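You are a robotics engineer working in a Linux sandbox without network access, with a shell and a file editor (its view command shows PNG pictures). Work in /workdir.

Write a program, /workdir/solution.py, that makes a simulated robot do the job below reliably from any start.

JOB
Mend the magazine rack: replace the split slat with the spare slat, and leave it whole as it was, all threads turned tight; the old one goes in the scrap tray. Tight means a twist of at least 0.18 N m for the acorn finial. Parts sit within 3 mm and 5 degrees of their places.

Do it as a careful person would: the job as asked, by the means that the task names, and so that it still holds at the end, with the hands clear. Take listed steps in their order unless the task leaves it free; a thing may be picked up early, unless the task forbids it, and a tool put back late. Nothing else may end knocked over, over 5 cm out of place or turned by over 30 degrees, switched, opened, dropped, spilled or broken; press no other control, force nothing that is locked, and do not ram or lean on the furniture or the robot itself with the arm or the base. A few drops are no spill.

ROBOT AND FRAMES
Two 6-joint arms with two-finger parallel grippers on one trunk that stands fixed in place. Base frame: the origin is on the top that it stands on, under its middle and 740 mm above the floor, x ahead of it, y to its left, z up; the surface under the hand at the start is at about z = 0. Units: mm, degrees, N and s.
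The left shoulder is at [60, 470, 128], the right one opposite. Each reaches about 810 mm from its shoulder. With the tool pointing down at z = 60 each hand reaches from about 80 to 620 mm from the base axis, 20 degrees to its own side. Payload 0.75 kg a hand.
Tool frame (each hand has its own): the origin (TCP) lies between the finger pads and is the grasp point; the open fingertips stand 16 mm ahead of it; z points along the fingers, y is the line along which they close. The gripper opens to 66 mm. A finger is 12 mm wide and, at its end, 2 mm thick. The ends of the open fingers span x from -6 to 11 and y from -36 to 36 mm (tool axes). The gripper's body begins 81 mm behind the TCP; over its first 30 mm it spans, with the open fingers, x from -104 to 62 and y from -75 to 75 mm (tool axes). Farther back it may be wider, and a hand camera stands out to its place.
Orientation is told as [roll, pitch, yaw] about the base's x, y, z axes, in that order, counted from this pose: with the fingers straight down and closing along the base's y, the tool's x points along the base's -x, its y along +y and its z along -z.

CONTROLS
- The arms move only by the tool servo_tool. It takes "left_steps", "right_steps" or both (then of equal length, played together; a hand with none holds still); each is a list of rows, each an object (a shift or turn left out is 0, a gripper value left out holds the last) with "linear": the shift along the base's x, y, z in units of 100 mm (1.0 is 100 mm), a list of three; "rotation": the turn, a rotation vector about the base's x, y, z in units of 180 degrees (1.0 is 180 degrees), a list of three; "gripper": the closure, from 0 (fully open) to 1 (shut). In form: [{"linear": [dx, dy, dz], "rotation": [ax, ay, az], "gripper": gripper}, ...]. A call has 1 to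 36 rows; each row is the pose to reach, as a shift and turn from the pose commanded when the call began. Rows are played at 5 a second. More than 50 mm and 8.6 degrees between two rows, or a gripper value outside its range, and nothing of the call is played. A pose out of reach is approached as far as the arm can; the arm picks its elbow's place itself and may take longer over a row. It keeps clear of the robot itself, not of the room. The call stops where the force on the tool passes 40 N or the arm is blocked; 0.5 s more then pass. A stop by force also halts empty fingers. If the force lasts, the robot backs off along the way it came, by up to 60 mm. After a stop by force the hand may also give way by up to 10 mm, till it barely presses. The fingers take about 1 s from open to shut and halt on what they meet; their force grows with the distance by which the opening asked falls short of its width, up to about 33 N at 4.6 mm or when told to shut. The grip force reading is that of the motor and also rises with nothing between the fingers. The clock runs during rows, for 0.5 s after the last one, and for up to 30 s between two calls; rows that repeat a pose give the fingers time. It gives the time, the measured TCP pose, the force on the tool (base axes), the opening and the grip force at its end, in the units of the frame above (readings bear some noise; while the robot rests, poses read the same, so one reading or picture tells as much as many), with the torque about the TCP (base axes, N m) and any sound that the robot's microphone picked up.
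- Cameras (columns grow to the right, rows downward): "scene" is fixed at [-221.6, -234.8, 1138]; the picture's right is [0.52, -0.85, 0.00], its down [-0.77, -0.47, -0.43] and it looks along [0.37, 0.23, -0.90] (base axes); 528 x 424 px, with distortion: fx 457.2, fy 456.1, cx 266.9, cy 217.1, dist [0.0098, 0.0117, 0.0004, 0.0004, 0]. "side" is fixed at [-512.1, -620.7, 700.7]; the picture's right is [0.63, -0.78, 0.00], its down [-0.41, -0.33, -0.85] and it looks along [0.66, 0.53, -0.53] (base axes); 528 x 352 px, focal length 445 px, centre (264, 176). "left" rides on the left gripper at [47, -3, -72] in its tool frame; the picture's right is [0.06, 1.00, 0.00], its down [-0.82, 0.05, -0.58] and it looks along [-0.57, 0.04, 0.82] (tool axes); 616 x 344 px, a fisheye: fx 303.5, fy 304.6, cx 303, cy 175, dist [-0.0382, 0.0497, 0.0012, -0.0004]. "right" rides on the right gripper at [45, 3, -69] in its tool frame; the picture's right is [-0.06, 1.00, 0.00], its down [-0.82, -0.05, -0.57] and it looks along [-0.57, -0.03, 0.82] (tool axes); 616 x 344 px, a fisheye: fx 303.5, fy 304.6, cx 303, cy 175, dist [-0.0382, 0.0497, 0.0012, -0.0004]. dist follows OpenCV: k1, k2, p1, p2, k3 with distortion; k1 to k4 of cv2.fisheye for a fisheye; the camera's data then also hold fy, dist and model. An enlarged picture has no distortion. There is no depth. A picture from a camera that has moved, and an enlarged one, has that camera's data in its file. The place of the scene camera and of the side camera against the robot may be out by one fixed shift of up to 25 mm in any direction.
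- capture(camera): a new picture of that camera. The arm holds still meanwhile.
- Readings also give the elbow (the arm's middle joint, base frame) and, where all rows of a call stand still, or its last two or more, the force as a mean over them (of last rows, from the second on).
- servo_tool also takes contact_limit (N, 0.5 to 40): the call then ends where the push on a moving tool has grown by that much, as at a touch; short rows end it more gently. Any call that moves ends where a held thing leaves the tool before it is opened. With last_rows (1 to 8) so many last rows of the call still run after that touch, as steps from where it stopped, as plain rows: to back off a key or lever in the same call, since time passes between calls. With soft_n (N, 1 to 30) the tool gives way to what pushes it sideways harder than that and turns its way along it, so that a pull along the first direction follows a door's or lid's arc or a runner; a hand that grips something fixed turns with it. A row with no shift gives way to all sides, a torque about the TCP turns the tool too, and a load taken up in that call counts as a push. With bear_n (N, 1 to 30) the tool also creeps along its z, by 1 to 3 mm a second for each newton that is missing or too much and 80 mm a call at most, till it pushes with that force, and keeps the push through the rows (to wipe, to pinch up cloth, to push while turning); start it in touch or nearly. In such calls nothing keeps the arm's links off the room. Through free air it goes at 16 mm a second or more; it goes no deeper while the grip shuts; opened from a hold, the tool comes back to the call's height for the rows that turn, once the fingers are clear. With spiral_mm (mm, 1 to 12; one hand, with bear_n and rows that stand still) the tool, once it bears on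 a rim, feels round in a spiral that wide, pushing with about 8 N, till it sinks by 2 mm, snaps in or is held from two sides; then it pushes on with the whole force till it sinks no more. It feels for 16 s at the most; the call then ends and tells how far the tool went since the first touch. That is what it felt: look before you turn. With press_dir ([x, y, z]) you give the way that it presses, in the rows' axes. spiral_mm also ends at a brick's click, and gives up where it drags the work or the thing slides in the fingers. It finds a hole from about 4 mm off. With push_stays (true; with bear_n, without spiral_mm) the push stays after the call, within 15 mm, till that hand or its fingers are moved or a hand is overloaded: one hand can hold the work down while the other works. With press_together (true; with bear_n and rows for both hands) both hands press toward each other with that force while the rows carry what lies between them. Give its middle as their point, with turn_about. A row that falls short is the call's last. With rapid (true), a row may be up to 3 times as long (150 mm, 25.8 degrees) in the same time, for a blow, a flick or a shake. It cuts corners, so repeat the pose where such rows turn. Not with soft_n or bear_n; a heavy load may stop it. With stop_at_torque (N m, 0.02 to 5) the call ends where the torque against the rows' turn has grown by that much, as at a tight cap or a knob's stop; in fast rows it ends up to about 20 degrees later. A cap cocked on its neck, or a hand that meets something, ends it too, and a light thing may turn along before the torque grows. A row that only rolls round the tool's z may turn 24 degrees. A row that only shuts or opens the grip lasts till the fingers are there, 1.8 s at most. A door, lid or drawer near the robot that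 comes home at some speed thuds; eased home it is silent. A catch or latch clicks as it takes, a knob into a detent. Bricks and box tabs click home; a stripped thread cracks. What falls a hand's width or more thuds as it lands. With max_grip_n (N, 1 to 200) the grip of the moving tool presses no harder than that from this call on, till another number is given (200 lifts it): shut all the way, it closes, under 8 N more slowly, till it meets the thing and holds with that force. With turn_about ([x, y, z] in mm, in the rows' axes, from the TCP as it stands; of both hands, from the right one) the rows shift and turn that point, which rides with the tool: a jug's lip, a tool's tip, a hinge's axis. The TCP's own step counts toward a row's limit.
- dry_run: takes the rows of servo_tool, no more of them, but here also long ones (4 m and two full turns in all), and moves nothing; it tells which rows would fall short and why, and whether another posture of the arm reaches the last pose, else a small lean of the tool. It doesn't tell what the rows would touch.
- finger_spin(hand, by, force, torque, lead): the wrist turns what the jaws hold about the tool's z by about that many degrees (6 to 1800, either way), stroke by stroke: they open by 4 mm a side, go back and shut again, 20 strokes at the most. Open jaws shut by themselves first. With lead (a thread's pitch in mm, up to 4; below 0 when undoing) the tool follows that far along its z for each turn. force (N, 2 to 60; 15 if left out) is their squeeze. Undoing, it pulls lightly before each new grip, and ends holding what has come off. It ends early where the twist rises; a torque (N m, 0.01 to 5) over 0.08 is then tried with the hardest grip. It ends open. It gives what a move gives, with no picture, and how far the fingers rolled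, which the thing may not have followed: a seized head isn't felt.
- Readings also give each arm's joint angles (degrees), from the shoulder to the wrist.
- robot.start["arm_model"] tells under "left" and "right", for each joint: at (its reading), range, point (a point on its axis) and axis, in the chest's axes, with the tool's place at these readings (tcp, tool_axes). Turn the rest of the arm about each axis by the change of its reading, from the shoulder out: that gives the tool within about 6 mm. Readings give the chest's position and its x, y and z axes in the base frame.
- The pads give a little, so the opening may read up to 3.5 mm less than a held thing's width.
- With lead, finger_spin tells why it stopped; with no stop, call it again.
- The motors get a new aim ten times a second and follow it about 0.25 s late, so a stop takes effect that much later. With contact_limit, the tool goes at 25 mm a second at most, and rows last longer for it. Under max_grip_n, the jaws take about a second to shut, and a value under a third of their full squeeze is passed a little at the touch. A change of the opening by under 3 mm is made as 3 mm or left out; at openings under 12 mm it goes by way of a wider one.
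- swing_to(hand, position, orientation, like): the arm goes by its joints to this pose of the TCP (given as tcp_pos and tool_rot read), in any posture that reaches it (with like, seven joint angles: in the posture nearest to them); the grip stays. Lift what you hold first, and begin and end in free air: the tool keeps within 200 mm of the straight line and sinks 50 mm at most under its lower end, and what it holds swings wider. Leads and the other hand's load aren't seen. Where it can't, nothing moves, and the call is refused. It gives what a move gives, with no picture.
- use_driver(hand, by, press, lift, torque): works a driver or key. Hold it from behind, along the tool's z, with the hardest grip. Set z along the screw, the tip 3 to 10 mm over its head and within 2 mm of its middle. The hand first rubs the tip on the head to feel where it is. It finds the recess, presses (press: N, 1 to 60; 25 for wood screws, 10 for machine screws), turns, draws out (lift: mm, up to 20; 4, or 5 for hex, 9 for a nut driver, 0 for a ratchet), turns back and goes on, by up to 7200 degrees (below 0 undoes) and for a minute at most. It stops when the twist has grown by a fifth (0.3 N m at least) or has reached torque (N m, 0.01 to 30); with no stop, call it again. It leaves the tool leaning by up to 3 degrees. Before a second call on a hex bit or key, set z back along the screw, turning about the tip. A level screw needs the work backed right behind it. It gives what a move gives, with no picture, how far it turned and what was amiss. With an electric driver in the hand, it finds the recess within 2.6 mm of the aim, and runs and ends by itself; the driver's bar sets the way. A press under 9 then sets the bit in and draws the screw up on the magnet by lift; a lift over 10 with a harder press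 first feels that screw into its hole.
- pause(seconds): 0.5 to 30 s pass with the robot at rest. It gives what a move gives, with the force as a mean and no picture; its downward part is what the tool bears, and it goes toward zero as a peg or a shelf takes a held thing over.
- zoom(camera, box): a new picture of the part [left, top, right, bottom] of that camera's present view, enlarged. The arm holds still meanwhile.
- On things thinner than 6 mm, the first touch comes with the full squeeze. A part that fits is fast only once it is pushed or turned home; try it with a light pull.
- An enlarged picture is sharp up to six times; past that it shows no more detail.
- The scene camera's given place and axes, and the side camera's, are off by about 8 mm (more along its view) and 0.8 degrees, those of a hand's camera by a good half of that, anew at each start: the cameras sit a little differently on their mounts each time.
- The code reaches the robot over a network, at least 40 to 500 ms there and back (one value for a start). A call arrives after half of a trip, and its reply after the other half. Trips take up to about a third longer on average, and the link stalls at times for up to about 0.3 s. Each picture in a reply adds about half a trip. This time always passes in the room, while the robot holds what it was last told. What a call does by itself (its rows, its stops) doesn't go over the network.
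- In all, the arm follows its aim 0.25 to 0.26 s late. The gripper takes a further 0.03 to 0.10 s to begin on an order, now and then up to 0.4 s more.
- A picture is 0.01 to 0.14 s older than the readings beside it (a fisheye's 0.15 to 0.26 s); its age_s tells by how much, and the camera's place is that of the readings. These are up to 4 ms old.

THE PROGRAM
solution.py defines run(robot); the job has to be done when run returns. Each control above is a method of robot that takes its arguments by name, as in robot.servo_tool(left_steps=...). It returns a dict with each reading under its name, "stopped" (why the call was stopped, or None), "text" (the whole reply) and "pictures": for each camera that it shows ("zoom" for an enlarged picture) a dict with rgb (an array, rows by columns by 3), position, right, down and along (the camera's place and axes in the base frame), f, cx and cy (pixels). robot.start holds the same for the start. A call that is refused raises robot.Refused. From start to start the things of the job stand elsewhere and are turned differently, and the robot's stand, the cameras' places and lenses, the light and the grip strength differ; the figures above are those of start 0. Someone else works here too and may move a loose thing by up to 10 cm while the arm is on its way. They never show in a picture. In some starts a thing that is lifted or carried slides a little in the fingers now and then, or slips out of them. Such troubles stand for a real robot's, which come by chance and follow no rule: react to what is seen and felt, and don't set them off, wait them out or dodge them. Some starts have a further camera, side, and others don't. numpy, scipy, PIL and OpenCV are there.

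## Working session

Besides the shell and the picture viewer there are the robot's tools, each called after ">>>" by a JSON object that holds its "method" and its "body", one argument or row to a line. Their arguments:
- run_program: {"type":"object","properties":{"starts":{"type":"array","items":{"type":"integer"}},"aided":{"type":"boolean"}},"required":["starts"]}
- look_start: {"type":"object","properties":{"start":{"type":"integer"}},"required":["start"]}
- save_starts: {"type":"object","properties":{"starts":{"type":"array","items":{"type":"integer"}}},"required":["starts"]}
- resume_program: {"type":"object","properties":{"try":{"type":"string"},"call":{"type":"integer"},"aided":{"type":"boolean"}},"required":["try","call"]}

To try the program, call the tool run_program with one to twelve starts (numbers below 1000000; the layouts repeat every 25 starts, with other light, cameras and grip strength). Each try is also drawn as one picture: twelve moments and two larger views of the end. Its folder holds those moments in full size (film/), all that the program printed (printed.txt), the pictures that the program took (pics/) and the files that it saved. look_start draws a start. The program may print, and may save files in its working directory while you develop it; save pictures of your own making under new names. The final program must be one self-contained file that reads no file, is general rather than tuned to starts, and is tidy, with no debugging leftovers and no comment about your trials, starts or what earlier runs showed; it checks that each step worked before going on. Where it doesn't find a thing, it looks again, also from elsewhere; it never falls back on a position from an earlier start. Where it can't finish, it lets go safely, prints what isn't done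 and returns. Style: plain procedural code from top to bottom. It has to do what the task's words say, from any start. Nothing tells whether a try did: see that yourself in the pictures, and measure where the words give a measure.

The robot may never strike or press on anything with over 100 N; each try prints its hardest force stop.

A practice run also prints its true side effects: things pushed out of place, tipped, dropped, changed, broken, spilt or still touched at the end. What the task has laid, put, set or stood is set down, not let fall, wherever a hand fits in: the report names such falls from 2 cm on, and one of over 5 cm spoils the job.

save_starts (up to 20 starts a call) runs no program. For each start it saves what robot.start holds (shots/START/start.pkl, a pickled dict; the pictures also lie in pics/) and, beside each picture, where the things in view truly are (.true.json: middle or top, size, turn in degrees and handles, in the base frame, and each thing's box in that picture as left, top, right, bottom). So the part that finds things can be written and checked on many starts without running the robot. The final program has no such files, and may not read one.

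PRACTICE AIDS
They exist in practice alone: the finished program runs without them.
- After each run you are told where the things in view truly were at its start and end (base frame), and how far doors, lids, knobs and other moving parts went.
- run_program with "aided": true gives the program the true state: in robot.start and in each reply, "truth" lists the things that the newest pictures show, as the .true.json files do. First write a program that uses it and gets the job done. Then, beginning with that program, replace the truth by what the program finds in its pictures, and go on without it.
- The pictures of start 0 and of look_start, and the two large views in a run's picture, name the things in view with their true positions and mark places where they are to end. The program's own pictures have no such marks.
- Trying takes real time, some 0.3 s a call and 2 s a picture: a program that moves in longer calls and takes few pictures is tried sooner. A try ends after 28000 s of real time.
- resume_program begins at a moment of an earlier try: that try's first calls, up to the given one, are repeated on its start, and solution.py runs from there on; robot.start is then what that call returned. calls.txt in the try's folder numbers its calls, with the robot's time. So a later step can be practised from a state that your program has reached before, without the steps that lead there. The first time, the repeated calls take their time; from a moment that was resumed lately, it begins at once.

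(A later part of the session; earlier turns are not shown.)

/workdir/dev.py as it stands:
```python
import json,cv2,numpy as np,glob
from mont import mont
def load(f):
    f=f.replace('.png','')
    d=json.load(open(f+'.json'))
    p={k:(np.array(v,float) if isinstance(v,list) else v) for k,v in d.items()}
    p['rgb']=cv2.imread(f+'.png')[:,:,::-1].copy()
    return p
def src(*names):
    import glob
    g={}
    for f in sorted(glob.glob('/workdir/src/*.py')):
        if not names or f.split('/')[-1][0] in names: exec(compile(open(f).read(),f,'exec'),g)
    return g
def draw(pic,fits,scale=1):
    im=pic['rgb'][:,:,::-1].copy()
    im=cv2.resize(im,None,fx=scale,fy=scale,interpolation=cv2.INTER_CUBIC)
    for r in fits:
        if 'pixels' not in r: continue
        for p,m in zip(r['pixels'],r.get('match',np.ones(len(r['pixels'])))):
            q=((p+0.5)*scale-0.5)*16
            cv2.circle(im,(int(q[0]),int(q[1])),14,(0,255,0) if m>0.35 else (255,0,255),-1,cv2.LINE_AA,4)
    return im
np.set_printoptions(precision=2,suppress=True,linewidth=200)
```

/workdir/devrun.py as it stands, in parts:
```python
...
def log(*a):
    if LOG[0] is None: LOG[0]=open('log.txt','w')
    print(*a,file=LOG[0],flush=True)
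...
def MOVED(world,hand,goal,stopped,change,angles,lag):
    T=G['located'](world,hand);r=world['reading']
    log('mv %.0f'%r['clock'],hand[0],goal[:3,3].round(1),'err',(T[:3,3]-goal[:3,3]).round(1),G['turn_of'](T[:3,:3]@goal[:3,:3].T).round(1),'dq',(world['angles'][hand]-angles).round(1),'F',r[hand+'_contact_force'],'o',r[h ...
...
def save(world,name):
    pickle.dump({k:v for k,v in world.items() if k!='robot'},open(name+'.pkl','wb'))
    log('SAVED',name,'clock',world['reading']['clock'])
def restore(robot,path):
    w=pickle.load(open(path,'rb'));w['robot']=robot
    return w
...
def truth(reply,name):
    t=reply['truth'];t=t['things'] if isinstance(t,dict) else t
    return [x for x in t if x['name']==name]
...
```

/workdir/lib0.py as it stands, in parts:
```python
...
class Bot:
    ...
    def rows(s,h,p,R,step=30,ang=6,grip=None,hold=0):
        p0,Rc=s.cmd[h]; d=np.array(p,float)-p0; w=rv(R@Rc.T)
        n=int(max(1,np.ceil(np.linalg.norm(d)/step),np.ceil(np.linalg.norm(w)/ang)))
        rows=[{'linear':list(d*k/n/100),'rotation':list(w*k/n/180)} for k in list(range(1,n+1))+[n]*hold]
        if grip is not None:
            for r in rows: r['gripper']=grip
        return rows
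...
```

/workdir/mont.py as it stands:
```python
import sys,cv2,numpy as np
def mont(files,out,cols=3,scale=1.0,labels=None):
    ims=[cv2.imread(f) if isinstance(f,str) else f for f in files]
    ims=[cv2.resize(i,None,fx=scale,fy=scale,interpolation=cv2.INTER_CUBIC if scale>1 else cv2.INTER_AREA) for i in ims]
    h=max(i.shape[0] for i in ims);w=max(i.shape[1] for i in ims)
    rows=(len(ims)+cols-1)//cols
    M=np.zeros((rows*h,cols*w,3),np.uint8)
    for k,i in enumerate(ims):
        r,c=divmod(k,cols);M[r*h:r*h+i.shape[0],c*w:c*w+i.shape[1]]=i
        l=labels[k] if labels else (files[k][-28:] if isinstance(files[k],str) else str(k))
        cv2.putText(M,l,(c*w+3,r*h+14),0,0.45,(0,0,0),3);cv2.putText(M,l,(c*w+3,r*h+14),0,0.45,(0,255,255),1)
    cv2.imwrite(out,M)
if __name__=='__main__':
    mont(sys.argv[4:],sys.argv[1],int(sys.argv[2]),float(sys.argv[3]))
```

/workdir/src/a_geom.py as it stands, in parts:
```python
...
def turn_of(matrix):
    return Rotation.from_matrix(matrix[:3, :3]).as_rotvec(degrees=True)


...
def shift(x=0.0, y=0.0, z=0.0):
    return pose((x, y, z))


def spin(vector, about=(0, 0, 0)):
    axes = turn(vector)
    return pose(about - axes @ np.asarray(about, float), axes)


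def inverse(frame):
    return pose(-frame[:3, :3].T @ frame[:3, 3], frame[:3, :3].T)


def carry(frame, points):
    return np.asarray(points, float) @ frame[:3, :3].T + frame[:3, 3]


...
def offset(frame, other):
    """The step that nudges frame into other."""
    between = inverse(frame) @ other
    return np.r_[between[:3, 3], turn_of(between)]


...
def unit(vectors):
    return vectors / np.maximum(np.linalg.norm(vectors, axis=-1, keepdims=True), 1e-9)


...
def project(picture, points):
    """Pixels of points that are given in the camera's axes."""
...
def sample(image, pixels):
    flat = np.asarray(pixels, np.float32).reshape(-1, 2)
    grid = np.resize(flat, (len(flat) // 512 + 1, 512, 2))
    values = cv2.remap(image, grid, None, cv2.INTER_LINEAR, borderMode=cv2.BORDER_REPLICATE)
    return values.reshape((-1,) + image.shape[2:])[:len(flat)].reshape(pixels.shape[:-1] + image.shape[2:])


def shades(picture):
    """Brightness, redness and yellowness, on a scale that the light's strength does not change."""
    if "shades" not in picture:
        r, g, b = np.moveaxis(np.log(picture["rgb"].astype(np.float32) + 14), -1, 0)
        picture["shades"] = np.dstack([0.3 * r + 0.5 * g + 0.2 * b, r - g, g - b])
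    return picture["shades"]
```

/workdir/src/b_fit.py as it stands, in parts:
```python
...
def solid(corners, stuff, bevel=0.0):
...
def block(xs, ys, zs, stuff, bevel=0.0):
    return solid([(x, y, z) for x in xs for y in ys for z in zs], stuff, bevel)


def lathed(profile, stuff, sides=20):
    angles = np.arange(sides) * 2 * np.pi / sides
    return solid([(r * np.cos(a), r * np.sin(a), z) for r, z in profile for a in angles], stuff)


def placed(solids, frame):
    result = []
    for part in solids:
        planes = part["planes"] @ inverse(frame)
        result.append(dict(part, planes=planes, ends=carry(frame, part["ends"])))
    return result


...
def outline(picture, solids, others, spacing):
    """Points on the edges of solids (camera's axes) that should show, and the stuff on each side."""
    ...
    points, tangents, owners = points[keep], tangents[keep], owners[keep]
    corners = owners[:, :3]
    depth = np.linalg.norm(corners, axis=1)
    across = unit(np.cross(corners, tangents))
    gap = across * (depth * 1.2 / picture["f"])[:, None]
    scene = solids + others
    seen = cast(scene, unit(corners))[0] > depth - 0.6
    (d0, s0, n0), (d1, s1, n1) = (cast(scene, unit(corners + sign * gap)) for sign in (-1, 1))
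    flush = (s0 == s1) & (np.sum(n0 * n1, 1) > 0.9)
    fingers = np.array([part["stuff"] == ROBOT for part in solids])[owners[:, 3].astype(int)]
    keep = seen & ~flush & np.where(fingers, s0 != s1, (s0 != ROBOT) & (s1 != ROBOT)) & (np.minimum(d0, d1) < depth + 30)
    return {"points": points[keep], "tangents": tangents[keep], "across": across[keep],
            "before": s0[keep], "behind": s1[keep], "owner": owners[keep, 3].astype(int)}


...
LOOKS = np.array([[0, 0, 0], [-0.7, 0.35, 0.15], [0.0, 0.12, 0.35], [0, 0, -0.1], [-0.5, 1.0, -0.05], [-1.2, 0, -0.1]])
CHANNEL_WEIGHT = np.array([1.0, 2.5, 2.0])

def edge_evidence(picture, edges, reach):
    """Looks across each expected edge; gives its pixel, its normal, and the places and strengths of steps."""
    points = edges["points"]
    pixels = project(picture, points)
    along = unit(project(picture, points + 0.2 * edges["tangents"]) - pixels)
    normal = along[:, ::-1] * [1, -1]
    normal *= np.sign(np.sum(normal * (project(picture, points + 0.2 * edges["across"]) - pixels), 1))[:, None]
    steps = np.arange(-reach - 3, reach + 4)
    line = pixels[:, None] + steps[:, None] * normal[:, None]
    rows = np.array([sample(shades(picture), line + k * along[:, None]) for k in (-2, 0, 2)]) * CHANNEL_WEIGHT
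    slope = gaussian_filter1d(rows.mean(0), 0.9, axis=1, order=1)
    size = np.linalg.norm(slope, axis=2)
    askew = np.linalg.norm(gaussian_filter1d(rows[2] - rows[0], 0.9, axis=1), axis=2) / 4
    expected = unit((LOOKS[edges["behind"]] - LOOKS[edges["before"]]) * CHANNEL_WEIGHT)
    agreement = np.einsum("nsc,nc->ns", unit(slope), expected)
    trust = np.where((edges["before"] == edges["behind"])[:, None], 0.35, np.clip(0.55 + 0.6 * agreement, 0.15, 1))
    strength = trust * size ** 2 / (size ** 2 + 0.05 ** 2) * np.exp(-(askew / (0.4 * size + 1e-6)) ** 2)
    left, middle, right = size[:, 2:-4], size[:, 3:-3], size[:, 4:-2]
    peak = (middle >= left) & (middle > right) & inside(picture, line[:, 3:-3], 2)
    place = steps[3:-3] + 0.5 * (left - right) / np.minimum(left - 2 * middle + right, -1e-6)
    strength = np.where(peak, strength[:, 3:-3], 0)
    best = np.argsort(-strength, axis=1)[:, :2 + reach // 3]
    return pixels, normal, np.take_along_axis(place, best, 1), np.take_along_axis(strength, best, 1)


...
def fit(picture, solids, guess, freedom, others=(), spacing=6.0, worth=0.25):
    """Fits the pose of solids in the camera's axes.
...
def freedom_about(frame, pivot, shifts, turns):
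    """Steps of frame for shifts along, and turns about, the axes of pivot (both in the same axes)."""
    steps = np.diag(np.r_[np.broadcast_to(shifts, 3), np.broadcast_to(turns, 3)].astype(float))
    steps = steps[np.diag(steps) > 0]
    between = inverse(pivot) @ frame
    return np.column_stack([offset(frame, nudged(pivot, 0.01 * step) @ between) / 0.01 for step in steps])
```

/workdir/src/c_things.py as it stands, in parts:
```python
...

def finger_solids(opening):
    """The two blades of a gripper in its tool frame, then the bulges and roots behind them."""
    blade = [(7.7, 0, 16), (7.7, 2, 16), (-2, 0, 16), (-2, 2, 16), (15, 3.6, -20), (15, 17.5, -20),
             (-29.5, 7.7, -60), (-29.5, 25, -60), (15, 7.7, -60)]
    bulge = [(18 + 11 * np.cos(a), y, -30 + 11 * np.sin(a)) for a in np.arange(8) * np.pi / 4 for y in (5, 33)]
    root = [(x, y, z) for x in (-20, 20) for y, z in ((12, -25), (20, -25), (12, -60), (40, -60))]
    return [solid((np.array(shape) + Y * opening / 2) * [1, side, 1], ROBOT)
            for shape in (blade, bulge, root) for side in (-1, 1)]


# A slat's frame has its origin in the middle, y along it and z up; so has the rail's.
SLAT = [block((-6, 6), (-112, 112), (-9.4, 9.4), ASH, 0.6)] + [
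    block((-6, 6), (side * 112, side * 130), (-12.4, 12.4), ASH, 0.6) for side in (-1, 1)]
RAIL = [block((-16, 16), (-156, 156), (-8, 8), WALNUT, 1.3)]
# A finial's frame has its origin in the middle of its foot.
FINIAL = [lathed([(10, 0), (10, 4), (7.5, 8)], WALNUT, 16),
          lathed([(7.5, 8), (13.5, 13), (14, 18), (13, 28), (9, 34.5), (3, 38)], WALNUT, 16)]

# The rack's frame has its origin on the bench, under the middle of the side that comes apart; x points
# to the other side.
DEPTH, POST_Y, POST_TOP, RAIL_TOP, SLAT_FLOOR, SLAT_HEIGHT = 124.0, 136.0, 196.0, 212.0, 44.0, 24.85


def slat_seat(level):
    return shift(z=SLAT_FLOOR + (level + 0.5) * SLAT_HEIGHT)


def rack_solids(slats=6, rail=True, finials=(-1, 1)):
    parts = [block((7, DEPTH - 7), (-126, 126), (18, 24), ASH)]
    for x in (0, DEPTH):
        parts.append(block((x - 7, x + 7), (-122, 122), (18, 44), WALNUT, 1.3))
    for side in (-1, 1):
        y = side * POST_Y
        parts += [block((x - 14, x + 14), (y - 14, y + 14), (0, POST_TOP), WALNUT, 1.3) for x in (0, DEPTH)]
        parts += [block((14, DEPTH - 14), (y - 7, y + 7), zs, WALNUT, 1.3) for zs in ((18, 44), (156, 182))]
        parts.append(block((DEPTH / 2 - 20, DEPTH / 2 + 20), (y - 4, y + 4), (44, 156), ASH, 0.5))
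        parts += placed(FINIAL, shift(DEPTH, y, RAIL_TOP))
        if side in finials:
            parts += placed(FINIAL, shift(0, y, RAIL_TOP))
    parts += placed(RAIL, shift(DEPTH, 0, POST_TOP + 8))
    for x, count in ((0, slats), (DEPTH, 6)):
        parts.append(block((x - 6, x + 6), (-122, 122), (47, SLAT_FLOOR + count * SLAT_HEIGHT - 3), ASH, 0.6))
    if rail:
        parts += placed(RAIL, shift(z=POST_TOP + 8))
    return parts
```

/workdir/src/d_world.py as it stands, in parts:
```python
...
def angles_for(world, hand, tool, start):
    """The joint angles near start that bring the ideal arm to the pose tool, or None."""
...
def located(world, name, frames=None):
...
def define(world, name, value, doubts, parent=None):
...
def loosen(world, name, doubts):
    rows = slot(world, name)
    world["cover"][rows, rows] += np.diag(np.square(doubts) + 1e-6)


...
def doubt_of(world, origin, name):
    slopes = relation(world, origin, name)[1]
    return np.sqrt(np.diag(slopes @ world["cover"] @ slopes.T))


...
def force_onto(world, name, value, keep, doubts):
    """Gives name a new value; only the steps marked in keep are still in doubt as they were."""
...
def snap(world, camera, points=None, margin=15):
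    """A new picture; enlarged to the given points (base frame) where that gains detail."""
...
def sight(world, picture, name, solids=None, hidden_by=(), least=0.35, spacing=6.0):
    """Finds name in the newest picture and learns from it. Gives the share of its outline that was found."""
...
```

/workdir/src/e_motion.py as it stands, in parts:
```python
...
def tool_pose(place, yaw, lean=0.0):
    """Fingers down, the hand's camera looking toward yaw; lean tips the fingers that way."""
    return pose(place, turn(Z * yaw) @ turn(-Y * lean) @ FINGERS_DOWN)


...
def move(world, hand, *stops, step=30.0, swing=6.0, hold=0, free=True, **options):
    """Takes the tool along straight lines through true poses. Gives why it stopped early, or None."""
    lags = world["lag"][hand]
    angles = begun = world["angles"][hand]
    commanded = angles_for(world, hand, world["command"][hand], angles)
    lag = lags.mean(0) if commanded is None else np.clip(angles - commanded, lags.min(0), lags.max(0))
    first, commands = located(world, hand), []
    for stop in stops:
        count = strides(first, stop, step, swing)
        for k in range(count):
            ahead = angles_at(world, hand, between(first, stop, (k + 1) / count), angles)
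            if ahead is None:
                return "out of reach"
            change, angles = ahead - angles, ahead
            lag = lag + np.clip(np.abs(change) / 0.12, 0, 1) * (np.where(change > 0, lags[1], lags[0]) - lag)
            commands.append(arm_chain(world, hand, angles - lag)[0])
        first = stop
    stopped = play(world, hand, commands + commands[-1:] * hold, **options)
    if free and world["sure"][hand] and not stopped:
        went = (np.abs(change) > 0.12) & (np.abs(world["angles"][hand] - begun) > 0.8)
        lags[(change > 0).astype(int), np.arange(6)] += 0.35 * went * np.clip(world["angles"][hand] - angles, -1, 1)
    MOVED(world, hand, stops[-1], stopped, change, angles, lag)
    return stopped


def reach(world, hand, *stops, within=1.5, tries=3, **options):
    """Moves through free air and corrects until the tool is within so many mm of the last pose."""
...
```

View /workdir/v/a.png

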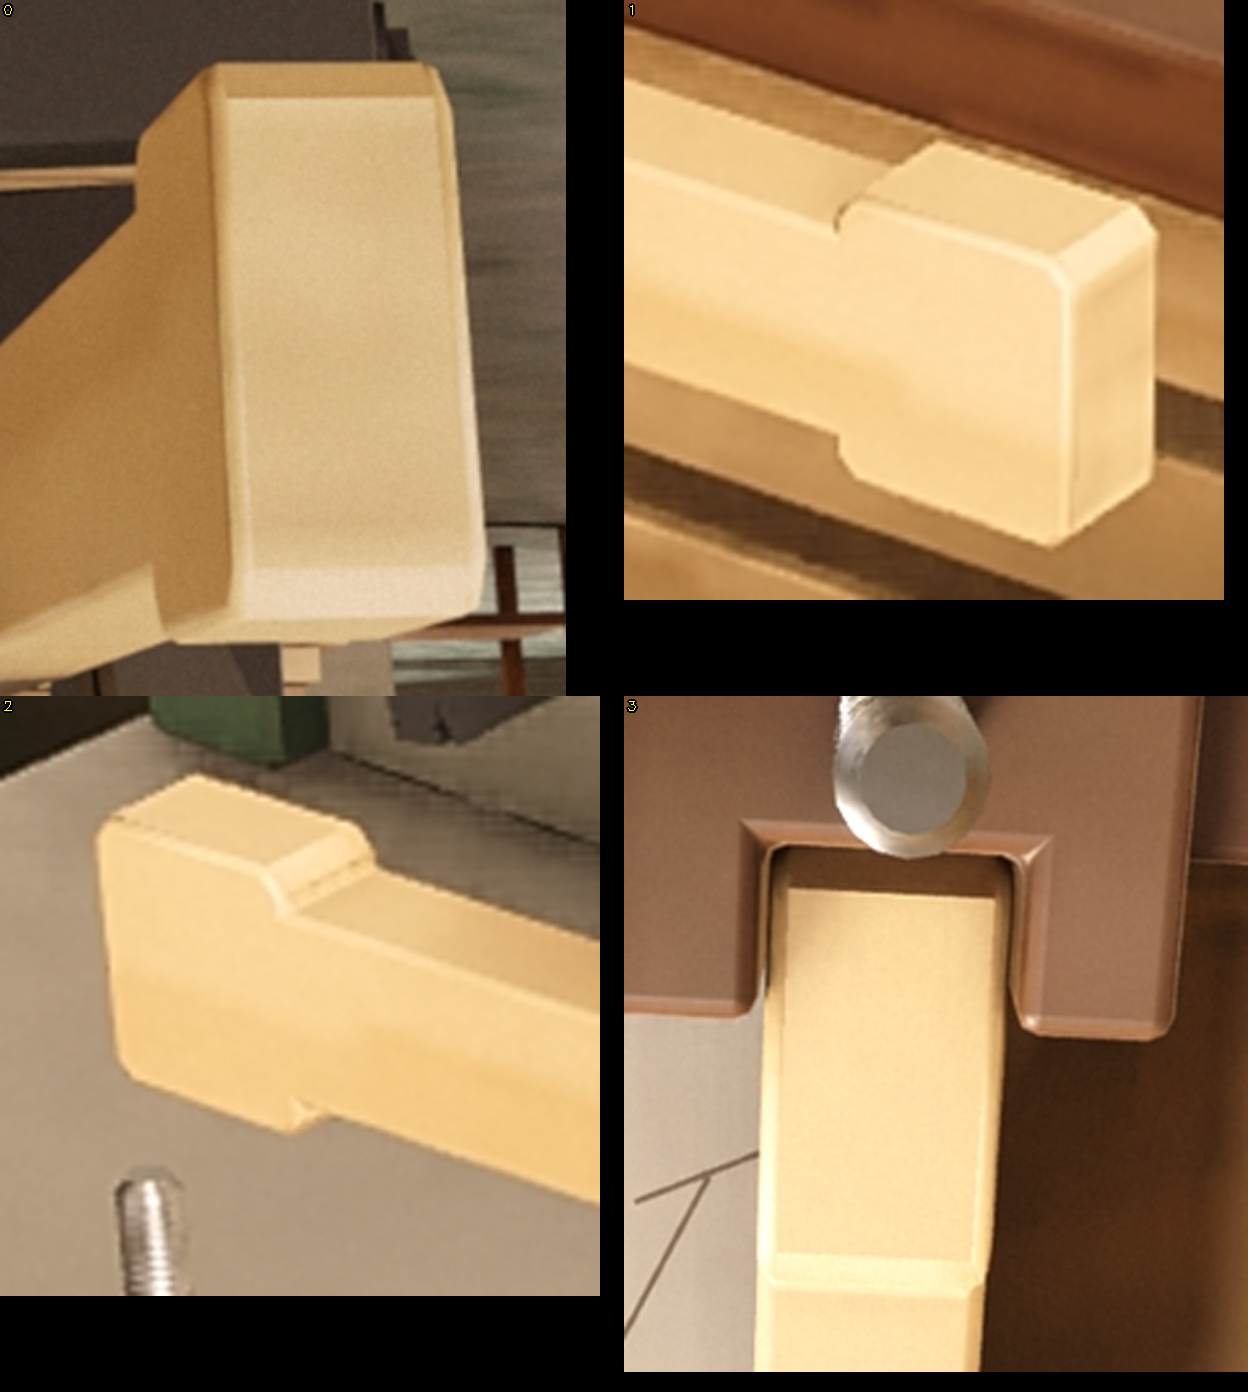

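```bash
cd /workdir
python3 - <<'EOF'
s=open('src/b_fit.py').read()
old=s[s.index('    rows = np.array([sample(shades(picture)'):s.index('    expected = unit((LOOKS')]
new='''    rows = np.array([sample(colours(picture), line + k * along[:, None]) for k in (-2, 0, 2)])
    level = gaussian_filter1d(rows.mean(0), 0.9, axis=1) + 14
    steep = gaussian_filter1d(rows.mean(0), 0.9, axis=1, order=1)
    slope = steep / level @ SHADES * CHANNEL_WEIGHT
    size = np.linalg.norm(slope, axis=2)
    steep = np.linalg.norm(steep @ SHADES * CHANNEL_WEIGHT, axis=2)
    askew = gaussian_filter1d(rows[2] - rows[0], 0.9, axis=1) / level @ SHADES * CHANNEL_WEIGHT
    askew = np.linalg.norm(askew, axis=2) / 4
'''
s=s.replace(old,new).replace('left, middle, right = size[:, 2:-4], size[:, 3:-3], size[:, 4:-2]','left, middle, right = steep[:, 2:-4], steep[:, 3:-3], steep[:, 4:-2]')
s=s.replace('CHANNEL_WEIGHT = np.array([1.0, 2.5, 2.0])','CHANNEL_WEIGHT = np.array([1.0, 2.5, 2.0])')
open('src/b_fit_new.txt','w').write(s)
s=open('src/a_geom.py').read()
old=s[s.index('def shades(picture):'):]
new='''# From the logarithms of red, green and blue to brightness, redness and yellowness.
SHADES = np.array([[0.3, 1, 0], [0.5, -1, 1], [0.2, 0, -1]], np.float32)


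def colours(picture):
    if "colours" not in picture:
        picture["colours"] = picture["rgb"].astype(np.float32)
    return picture["colours"]


def shades(picture):
    """Brightness, redness and yellowness, on a scale that the light's strength does not change."""
    return np.log(colours(picture) + 14) @ SHADES
'''
open('src/a_geom.py','w').write(s.replace(old,new))
EOF
cat > t13.py <<'EOF'
from t10 import *
import sys
globals().update(src('a','b','c'))
S=rack_solids();Tr=shift(78,-50,0)
cal=pickle.load(open('cal.pkl','rb'));k=0;out=[]
for s in (0,2,14):
    D,st=pickle.load(open(f'runs/008_start{s}/data.pkl','rb'))
    for h in('left','right'):
        for d in D:
            if d['h']!=h or d['tag']!='rack':continue
            c=cal[k];k+=1
            if k%3: continue
            G=inverse(c['Tt']@c['M'])@Tr;F=placed(finger_solids(66),inverse(c['M']))
            r=fit(d['pic'],S,G,freedom_about(G,inverse(c['M']),1,.3),F)
            out.append(np.r_[r['share'],np.sqrt(np.average(np.minimum(r['miss']**2,4))),offset(inverse(G),inverse(r['pose']))])
out=np.array(out);print(out.mean(0),out.std(0))
EOF
python3 t13.py; cp src/b_fit.py v/b_old.py; mv src/b_fit_new.txt src/b_fit.py; python3 t13.py
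```

```text
[ 0.52  0.9  -0.01  0.    0.01  0.    0.   -0.  ] [0.04 0.07 0.04 0.05 0.04 0.01 0.01 0.01]
[ 0.54  0.88  0.01  0.01  0.07 -0.01 -0.    0.  ] [0.04 0.07 0.2  0.16 0.12 0.03 0.03 0.05]
```

```bash
cd /workdir && python3 - <<'EOF'
s=open('src/c_things.py').read()
s=s[:s.index("# A slat's frame")]+'''# A slat's frame has its origin in the middle, y along it and z up; so has the rail's.
SLAT_END, SLAT_HEIGHT = 130.0, 24.85
SLAT = [block((-6, 6), (-112, 112), (-9.4, 9.4), ASH, 0.6)] + [
    solid([(x, side * y, up * z) for x in (-6, 6) for up in (-1, 1)
           for y, z in ((111, 10.4), (113, 12.4), (128, 12.4), (130, 10.4))], ASH, 0.4) for side in (-1, 1)]
RAIL = [block((-16, 16), (-156, 156), (-8, 8), WALNUT, 1.0)]
# A finial's frame has its origin in the middle of its foot.
FINIAL = [lathed([(10.5, 0), (10.5, 6), (8, 9)], WALNUT, 16),
          lathed([(8, 10), (13, 13), (14, 16), (14, 24), (12.5, 30), (8.5, 35.5), (3, 38)], WALNUT, 16)]

# The rack's frame has its origin on the bench, under the middle of the side that comes apart; x points
# to the other side.
DEPTH, POST_Y, POST_TOP, RAIL_TOP, STUD_TOP, SLAT_FLOOR = 124.0, 136.0, 196.0, 212.0, 225.0, 44.0
STUD = [lathed([(2.9, POST_TOP), (2.9, STUD_TOP - 1.2), (1.9, STUD_TOP)], STEEL, 12)]


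def slat_seat(level):
    return shift(z=SLAT_FLOOR + (level + 0.5) * SLAT_HEIGHT)


def rack_solids(slats=6, rail=True, finials=(-1, 1)):
    parts = [block((7, DEPTH - 7), (-126, 126), (18, 24), ASH)]
    for x in (0, DEPTH):
        parts.append(block((x - 7, x + 7), (-122, 122), (18, 44), WALNUT, 1.0))
    for side in (-1, 1):
        y = side * POST_Y
        parts.append(block((DEPTH - 14, DEPTH + 14), (y - 14, y + 14), (0, POST_TOP), WALNUT, 1.0))
        parts.append(block((-14, 14), (side * 130.5, side * 150), (0, POST_TOP), WALNUT, 1.0))
        parts += [block(xs, (side * 122, side * 130.5), (0, POST_TOP), WALNUT, 1.0) for xs in ((-14, -6.3), (6.3, 14))]
        parts += [block((14, DEPTH - 14), (y - 7, y + 7), zs, WALNUT, 1.0) for zs in ((18, 44), (156, 182))]
        parts.append(block((DEPTH / 2 - 20, DEPTH / 2 + 20), (y - 4, y + 4), (44, 156), ASH, 0.5))
        parts += placed(FINIAL, shift(DEPTH, y, RAIL_TOP))
        parts += placed(FINIAL, shift(0, y, RAIL_TOP)) if side in finials else placed(STUD, shift(y=y))
    parts += placed(RAIL, shift(DEPTH, 0, POST_TOP + 8))
    for x, count in ((0, slats), (DEPTH, 6)):
        parts.append(block((x - 6, x + 6), (-130, 130), (47, SLAT_FLOOR + count * SLAT_HEIGHT - 3), ASH, 0.6))
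    if rail:
        parts += placed(RAIL, shift(z=POST_TOP + 8))
    else:
        parts += placed(SLAT[1:], slat_seat(slats - 1))
    return parts
'''
open('src/c_things.py','w').write(s)
EOF
cat > t14.py <<'EOF'
from dev import *
import pickle
globals().update(src('a','b','c'))
def wire(p,S,T,im=None,col=(0,255,0),k=1):
    im=cv2.resize(p['rgb'][:,:,::-1],None,fx=k,fy=k,interpolation=cv2.INTER_CUBIC) if im is None else im
    e=outline(p,placed(S,T),[],5/k)
    for q in project(p,e['points']):
        q=((q+.5)*k-.5)*16;cv2.circle(im,(int(q[0]),int(q[1])),12,col,-1,cv2.LINE_AA,4)
    return im
if __name__=='__main__':
    D=pickle.load(open('runs/014_start0/D.pkl','rb'));S=rack_solids(6,False,());ims=[]
    for p,G,e in D:
        p.pop('shades',None)
        r=fit(p,S,G,freedom_about(G,inverse(np.eye(4)),1.0,.1),spacing=8)
        print(p['f'],r['share'],offset(G,r['pose']));ims.append(wire(p,S,r['pose']))
    mont([ims[k] for k in (0,1,2,4,5,6)],'v/a.png',3,0.85)
EOF
python3 t14.py
```

```text
1227.8 0.4299873670562951 [-0.13 -0.02 -0.22 -0.    0.01 -0.06]
1046.9 0.4454751922214257 [ 0.01 -0.09  0.36 -0.04  0.   -0.07]
1303.2 0.34500687295028315 [-0.35 -0.36 -0.53  0.01  0.13 -0.06]
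1983.8 0.48528455133482107 [-0.25 -0.92 -0.66  0.03 -0.03 -0.05]
1795.3 0.4949708700900242 [-0.37 -1.02 -0.95  0.03  0.01 -0.03]
1243.3 0.4548243792754786 [ 0.03 -0.15 -0.56 -0.05 -0.02 -0.08]
1332.2 0.44446093594519526 [-0.08 -0.2  -0.65 -0.08  0.03 -0.15]
1995.3 0.4849832312839682 [ 0.1   0.15  0.07  0.    0.06 -0.06]
1819.0 0.4756715301095488 [-0.13 -0.08  1.08  0.02  0.09 -0.05]
```

View /workdir/v/a.png

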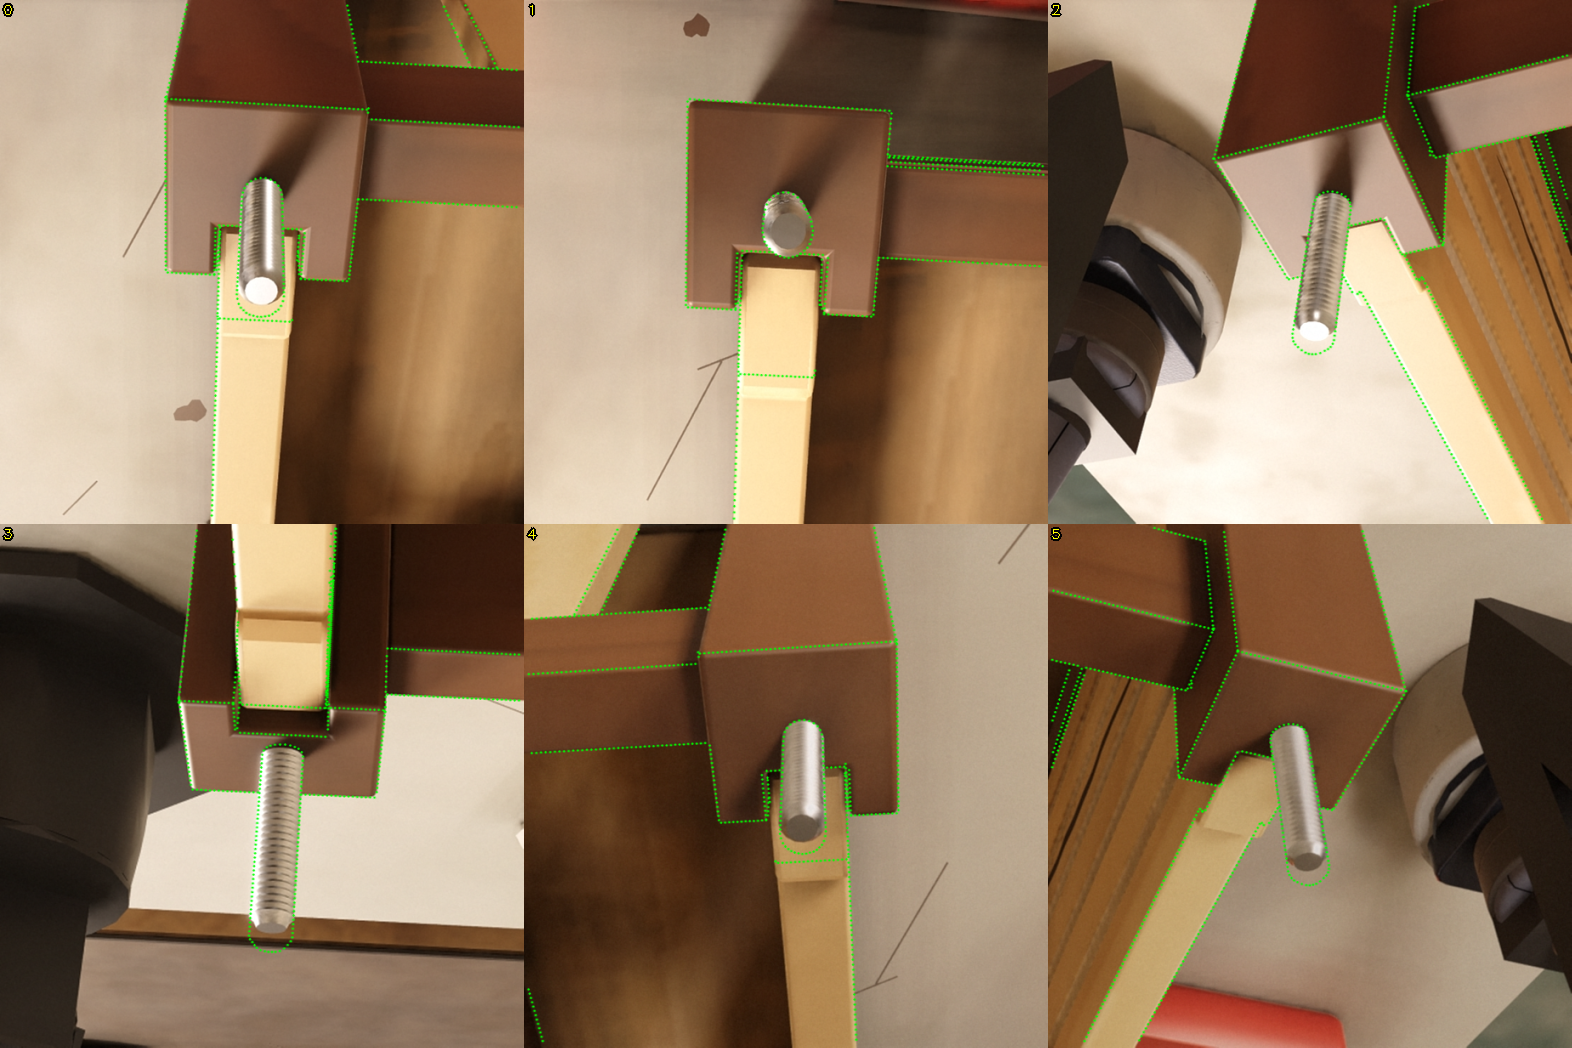

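```bash
cd /workdir && python3 - <<'EOF'
s=open('src/c_things.py').read()
s=s.replace('((111, 10.4), (113, 12.4),','((108, 10.4), (110, 12.4),').replace('(-112, 112), (-9.4','(-108, 108), (-9.4').replace('225.0, 44.0','222.7, 44.0').replace('side * 130.5','side * 130.8')
open('src/c_things.py','w').write(s)
s=open('src/b_fit.py').read()
s=s.replace("flush = (s0 == s1) & (np.sum(n0 * n1, 1) > 0.9)","flush = (s0 == s1) & (np.sum(n0 * n1, 1) > 0.9) & (np.abs(d0 - d1) < 0.15 * depth)")
open('src/b_fit.py','w').write(s)
EOF
tail -3 runs/014_start0/calls.txt; tail -12 runs/014_start0/log.txt | cut -c1-170
cat > solution.py <<'EOF'
import sys,pickle; sys.path.insert(0,'/workdir')
import devrun; globals().update({k:v for k,v in devrun.G.items() if not k.startswith('__')})
def go(w,h,*a,**k):
    s=reach(w,h,*a,**k)
    if s: raise RuntimeError(s)
def run(robot):
    w=restore(robot,'/workdir/runs/014_start0/e.pkl');h='right';D=[]
    R=located(w,'rack')
    go(w,h,tool_pose((200,-260,260),90))
    sight(w,snap(w,'side',carry(R,[(x,y,z) for x in(-16,140) for y in(-156,156) for z in (0,250)])),'rack')
    for yaw in (40,130,-50):
        go(w,h,tool_pose((190,-290,260),yaw),within=4)
        T=located(w,h)
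        p=snap(w,'side',carry(T,[(x,y,z) for x in(-110,110) for y in(-80,80) for z in (20,-260)]),5)
        D.append((p,inverse(located(w,'picture'))@T))
    pickle.dump(D,open('D.pkl','wb'))
EOF
```

```text
272 426.3 s zoom
273 426.6 s zoom
274 426.9 s zoom
mv 412 l [171.5  13.7 186. ] err [-0.  -0.6 -4.7] [ 0.5  0.3 -0.1] dq [-0.1  0.5  0.1  0.2 -0.1 -0.1] F [1.5, -5.9, 0.0] o 39.9  
mv 413 l [171.5  13.7 186. ] err [ 0.1  0.3 -4.7] [ 0.8  0.3 -0.1] dq [-0.1  0.6 -0.   0.1  0.3 -0.2] F [2.4, -5.2, -1.3] o 39.9  
mv 414 l [171.5  13.7 186. ] err [ 0.2  0.1 -4.2] [ 0.7  0.2 -0.1] dq [-0.   0.5 -0.   0.   0.2 -0.1] F [0.2, 4.1, -4.4] o 39.9  
grip 10.8
mv 420 l [171.5  13.7 250. ] err [-0.2 -0.1 -1.5] [0.2 0.1 0. ] dq [ 0.   0.1  0.1  0.  -0.   0.1] F [-3.2, 13.3, -8.1] o 10.8  
mv 422 r [ 179.4 -206.1  270. ] err [-0.1 -1.3  0.4] [ 0.  -0.1 -0.3] dq [-0.  -0.3  0.2 -0.1 -0.   0.3] F [-0.8, 0.1, 2.9] o 66.1  
  see 022 right camera f303 right share 0.76 n 139 step [-0.01 -0.01  0.02  0.01  0.04  0.01] sur 0.4 sd [0.09 0.07 0.2  0.09 0.11 0.1 ] 
  see 023 right camera f303 rack share 0.49 n 201 step [ 0.72 -0.49 -0.03  0.01 -0.   -0.09] sur 1.3 sd [0.3  0.36 0.35 0.08 0.1  0.07] 
mv 425 r [ 209.9 -215.1  230. ] err [ 2.1 -1.4  1.1] [-0.1 -0.1 -0.1] dq [-0.4  0.1 -0.3 -0.1  0.4 -0.3] F [5.8, 5.1, 4.3] o 66.1  
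  see 024 right camera f303 right share 0.77 n 142 step [-0.02 -0.02 -0.07  0.01 -0.01 -0.01] sur 0.3 sd [0.09 0.07 0.19 0.09 0.11 0.1 ] 
  see 025 right camera f303 rack share 0.49 n 212 step [ 1.17 -0.85 -0.6  -0.12 -0.02 -0.24] sur 1.8 sd [0.26 0.38 0.31 0.08 0.1  0.07] 
SAVED e clock 424.7
```

```bash
cd /workdir && python3 - <<'EOF'
s=open('src/e_motion.py').read()
old=s[s.index('    lags = world["lag"][hand]\n'):s.index('    first, commands = located')]
new='''    lags = world["lag"][hand].copy()
    angles = begun = world["angles"][hand]
    commanded = angles_for(world, hand, world["command"][hand], angles)
    lag = lags.mean(0) if commanded is None else angles - commanded
    if free and np.linalg.norm(located(world, hand)[:3, 3] - stops[-1][:3, 3]) < 12:
        lags = np.array([np.clip(lag, lags[0], lags[0] + 1), np.clip(lag, lags[1] - 1, lags[1])])
    lag = np.clip(lag, lags[1], lags[0])
'''
s=s.replace(old,new)
old=s[s.index('        went = (np.abs(change)'):s.index('    MOVED(')]
new='''        went = (np.abs(change) > 0.12) & (np.abs(world["angles"][hand] - begun) > 0.3)
        way = ((change > 0).astype(int), np.arange(6))
        world["lag"][hand][way] += 0.3 * went * np.clip(world["angles"][hand] - angles + lag - world["lag"][hand][way], -1, 1)
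        world["lag"][hand] = np.sort(world["lag"][hand], 0)[::-1].copy()
'''
s=s.replace(old,new)
open('src/e_motion.py','w').write(s)
EOF
```

```text
(no output)
```

>>> {"method": "resume_program", "body": {
  "try": "runs/014_start0",
  "call": 274,
  "aided": true
}}

```text
start 0: the program ran to its end; ended at 459 s after 12 calls; force stops 0; side effects: wr frame was pushed out of place; wr slat5 is still touched; picture: runs/015_start0/film.png
truly, at the start (base frame, mm): ash slat middle [78.0, -50.0, 56.0], turned -90.0 degrees; ash slat middle [78.0, -50.0, 81.0], turned -90.0 degrees; spare slat middle [106.0, -298.0, 12.0], turned -3.0 degrees; ash slat middle [78.0, -50.0, 131.0], turned -90.0 degrees; ash slat middle [78.0, -50.0, 156.0], turned -90.0 degrees; ash slat middle [78.0, -50.0, 181.0], turned -90.0 degrees; top rail middle [78.0, -50.0, 204.0], turned -90.0 degrees; acorn finial middle [78.0, 86.0, 231.0], turned -90.0 degrees; acorn finial middle [78.0, -186.0, 231.0], turned -90.0 degrees; split slat middle [78.0, -50.0, 106.0], turned -90.0 degrees; scrap top [130.0, 260.0, 4.0], turned -90.0 degrees; leaflet middle [432.0, -390.0, 133.0], turned -105.0 degrees; magazine rack middle [141.0, -50.0, 125.0], turned -90.0 degrees; carpenter pencil middle [539.0, 457.0, 4.0], turned -84.0 degrees; scrap tray middle [130.0, 260.0, 18.0], turned -90.0 degrees
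truly, at the end (base frame, mm): ash slat middle [172.0, 12.0, 56.0], turned -88.0 degrees; ash slat middle [172.0, 13.0, 81.0], turned -88.0 degrees; spare slat middle [106.0, -298.0, 12.0], turned -3.0 degrees; ash slat middle [172.0, 13.0, 131.0], turned -88.0 degrees; ash slat middle [172.0, 13.0, 156.0], turned -88.0 degrees; ash slat middle [172.0, 13.0, 247.0], turned -88.0 degrees; top rail middle [393.0, 339.0, 8.0], turned -90.0 degrees; acorn finial middle [332.0, 377.0, 19.0], turned 167.0 degrees; acorn finial middle [321.0, -163.0, 14.0], turned -67.0 degrees; split slat middle [172.0, 13.0, 106.0], turned -88.0 degrees; scrap top [130.0, 260.0, 4.0], turned -90.0 degrees; magazine rack middle [235.0, 15.0, 125.0], turned -88.0 degrees; leaflet middle [432.0, -390.0, 133.0], turned -105.0 degrees; scrap tray middle [130.0, 260.0, 18.0], turned -90.0 degrees
```

```bash
cd /workdir && cat runs/015_start0/log.txt | cut -c1-200; cat > t15.py <<'EOF'
from t14 import *
D=pickle.load(open('runs/015_start0/D.pkl','rb'));ims=[]
for p,T in D:
    im=wire(p,finger_solids(66)[:2],T,k=1.6)
    for S,c in (([block((-104,62),(-75,75),(-111,-81),STEEL)],(255,0,255)),([block((-30,30),(-30,30),(-200,-111),STEEL)],(255,255,0))): im=wire(p,S,T,im,c,k=1.6)
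    ims.append(im)
mont(ims,'v/a.png',3)
EOF
python3 t15.py
```

```text
mv 429 r [ 200. -260.  260.] err [ 1.  -1.1  0.5] [ 0.2 -0.3 -0.1] dq [-0.2 -0.3  0.2 -0.1 -0.2 -0.2] F [-2.2, -5.0, -5.7] o 66.1  
mv 430 r [ 200. -260.  260.] err [ 0.4 -0.3 -0.6] [-0.4  0.2  0.1] dq [-0.1  0.3 -0.1  0.   0.3 -0.2] F [-1.8, -4.8, -4.6] o 66.1  
  see 001 side camera f890 rack share 0.66 n 267 step [ 19.18   7.91 -13.47  -0.11  -0.32   0.27] sur 1.5 sd [1.06 0.75 0.79 0.13 0.23 0.13] 
mv 434 r [ 190. -290.  260.] err [-0.1 -0.4 -0.5] [-0.1  0.1  0.4] dq [-0.1 -0.   0.1  0.1  0.  -0.5] F [2.5, 5.8, 4.7] o 66.1  
mv 438 r [ 190. -290.  260.] err [-1.  -0.9  0.7] [ 0.2 -0.2  0. ] dq [ 0.2 -0.4  0.2 -0.1 -0.   0.2] F [1.2, 1.5, -0.8] o 66.1  
mv 442 r [ 190. -290.  260.] err [-1.7  0.4 -0.2] [  0.2  -0.1 -77.6] dq [ 0.7 -0.4  0.4 -0.1 -0.2 78.2] F [-2.4, -0.9, -3.1] o 66.1  
mv 448 r [ 190. -290.  260.] err [-0.9  0.9 -0.7] [ -0.3  -0.1 -77.8] dq [ 0.5 -0.   0.1 -0.   0.1 78.3] F [-2.2, 1.3, -1.6] o 66.1  
mv 453 r [ 190. -290.  260.] err [0.9 1.  0.8] [  0.1  -0.1 -78.1] dq [ 0.2  0.  -0.2 -0.1  0.  78.2] F [-3.3, -4.6, -4.8] o 66.1  
mv 458 r [ 190. -290.  260.] err [-0.2  1.1 -1.2] [ -0.3  -0.  -78.1] dq [ 0.3  0.1  0.2  0.1 -0.1 78.4] F [0.3, 2.4, 2.1] o 66.1  
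```

View /workdir/v/a.png

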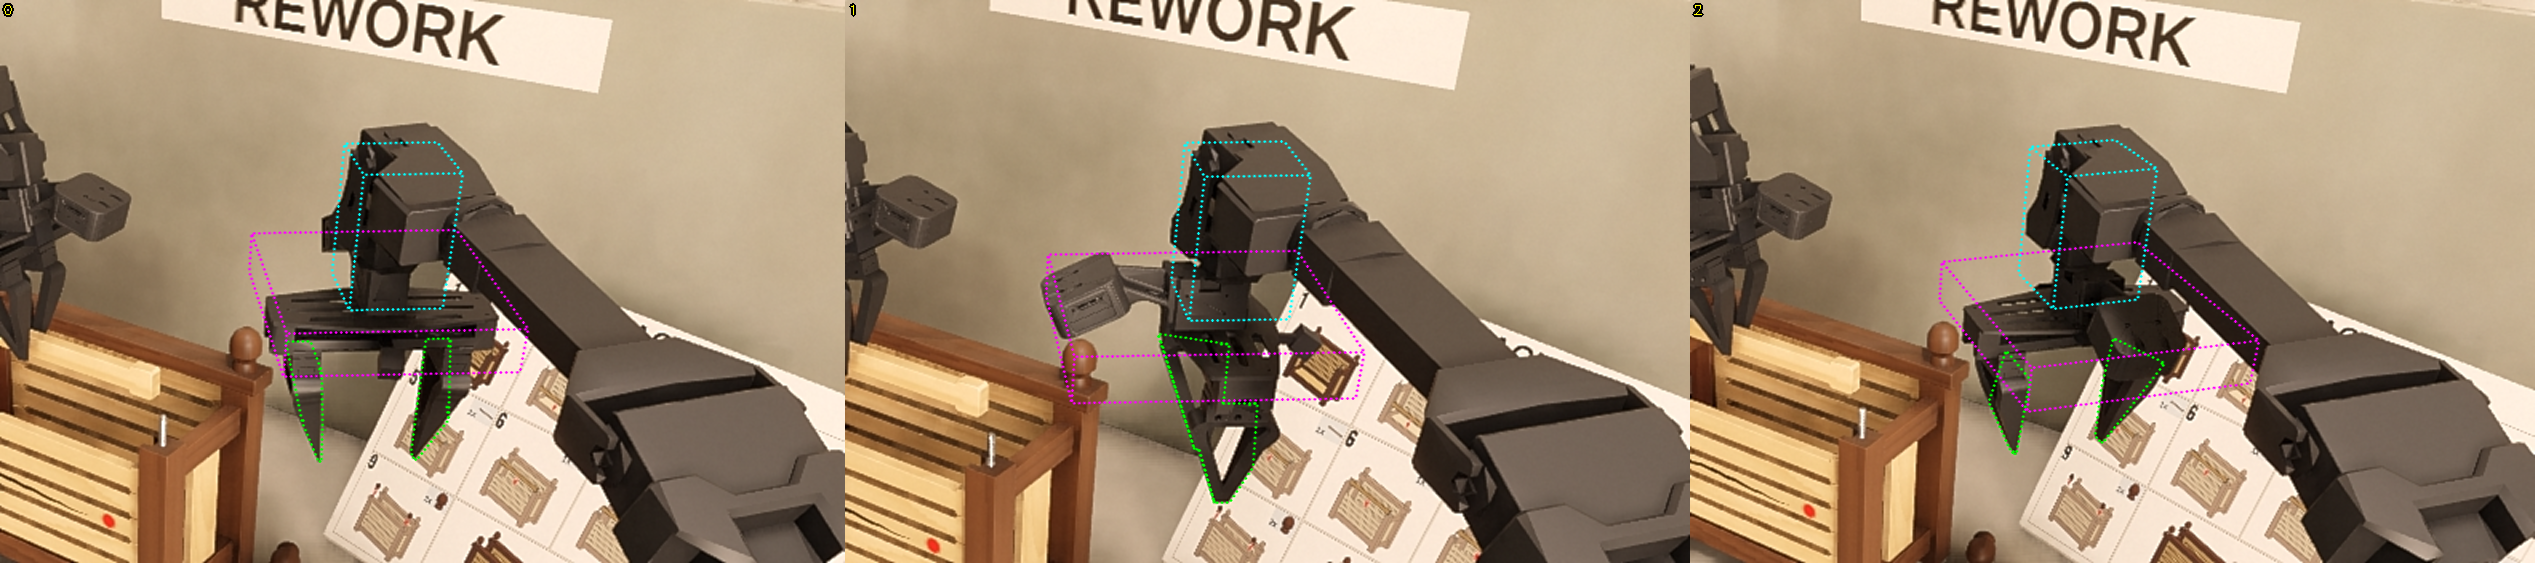

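```bash
cd /workdir && python3 - <<'EOF'
s=open('src/c_things.py').read()
s=s.replace('''            for shape in (blade, bulge, root) for side in (-1, 1)]
''','''            for shape in (blade, bulge, root) for side in (-1, 1)] + HAND_BODY
''').replace('''def finger_solids(opening):''','''HAND_BODY = [block(*spans, ROBOT) for spans in (
    ((-32, 32), (-76, 76), (-112, -78)), ((-106, -25), (-26, 26), (-145, -80)),
    ((30, 64), (-18, 18), (-100, -58)), ((-40, 40), (-40, 40), (-235, -110)))]


def finger_solids(opening):''').replace('then the bulges and roots behind them','then all that lies behind them')
open('src/c_things.py','w').write(s)
EOF
cat > solution.py <<'EOF'
import sys,pickle; sys.path.insert(0,'/workdir')
import devrun; globals().update({k:v for k,v in devrun.G.items() if not k.startswith('__')})
def go(w,h,*a,**k):
    s=reach(w,h,*a,**k)
    if s: raise RuntimeError(s)
def squared(w,name):
    f=w['frames'][name]; across=Y*np.sign(f[1,0])
    f=spin(np.degrees(np.cross(f[:3,0],across)))@f; f[1,3]=0
    force_onto(w,name,f,np.array([0,1,1,1,0,0]),(0.2,0.5,0.5,0.3,0.4,0.2))
def ends(w):
    S=inverse(located(w,'rack'))@located(w,'slat')
    return carry(S,[(0,-130,-12.4),(0,130,-12.4)]).round(1).ravel(),turn_of(S).round(1)
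def see(w,zoom=True):
    R=located(w,'rack');S=located(w,'slat')
    for h in HANDS:
        p=snap(w,h); sight(w,p,'rack'); sight(w,p,'slat',least=0.25)
        if zoom:
            p=snap(w,h,np.vstack([carry(R,[(x,y,z) for x in(-20,20) for y in(-150,-100) for z in(185,222)]),carry(S,[(0,-130,13)])]),8); sight(w,p,'rack',least=.25); sight(w,p,'slat',least=0.25)
    log('ENDS',*ends(w),'doubt',doubt_of(w,'rack','slat'))
def run(robot):
    w=restore(robot,'/workdir/runs/014_start0/e.pkl');h='left'
    w['shapes']['rack']=rack_solids(5,False,()); w['shapes']['slat']=SLAT
    R=located(w,'rack'); loosen(w,'rack',ON_BENCH*(1,1,0,0,0,.4))
    define(w,'slat',inverse(located(w,h))@R@shift(z=247),(2,2,3,1.5,1,1),h); squared(w,'slat')
    go(w,'right',R@tool_pose((60,-215,250),115,15),within=5)
    def put(P,**k):
        return located(w,'rack')@P@inverse(w['frames']['slat'])
    go(w,h,put(shift(z=196+12.4+8))); see(w); see(w)
    for dx in (0,0.8,1.5,2.2,3.0,-1.2,-2.0):
        go(w,h,put(shift(dx,0,196+12.4+5)),within=0.6,tries=5); see(w)
        log('TRY',dx,*ends(w))
        T=located(w,h)
        move(w,h,shift(z=-18)@T,step=2,free=False)
        log('blind',*ends(w))
        loosen(w,'rack',ON_BENCH*(1,1,0,0,0,.4)); loosen(w,'slat',(0.2,1,4,2.5,.5,.3)); see(w)
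        r=robot.capture(camera='right'); log([(t['centre'],t['tilt']) for t in truth(r,'ash slat') if t['centre'][2]>170])
        go(w,h,put(shift(0,0,196+12.4+8)),step=4,within=3)
        loosen(w,'rack',ON_BENCH*(1,1,0,0,0,.4)); loosen(w,'slat',(0.2,1,1,1,.5,.3)); see(w,False)
    save(w,'f')
EOF
```

```text
(no output)
```

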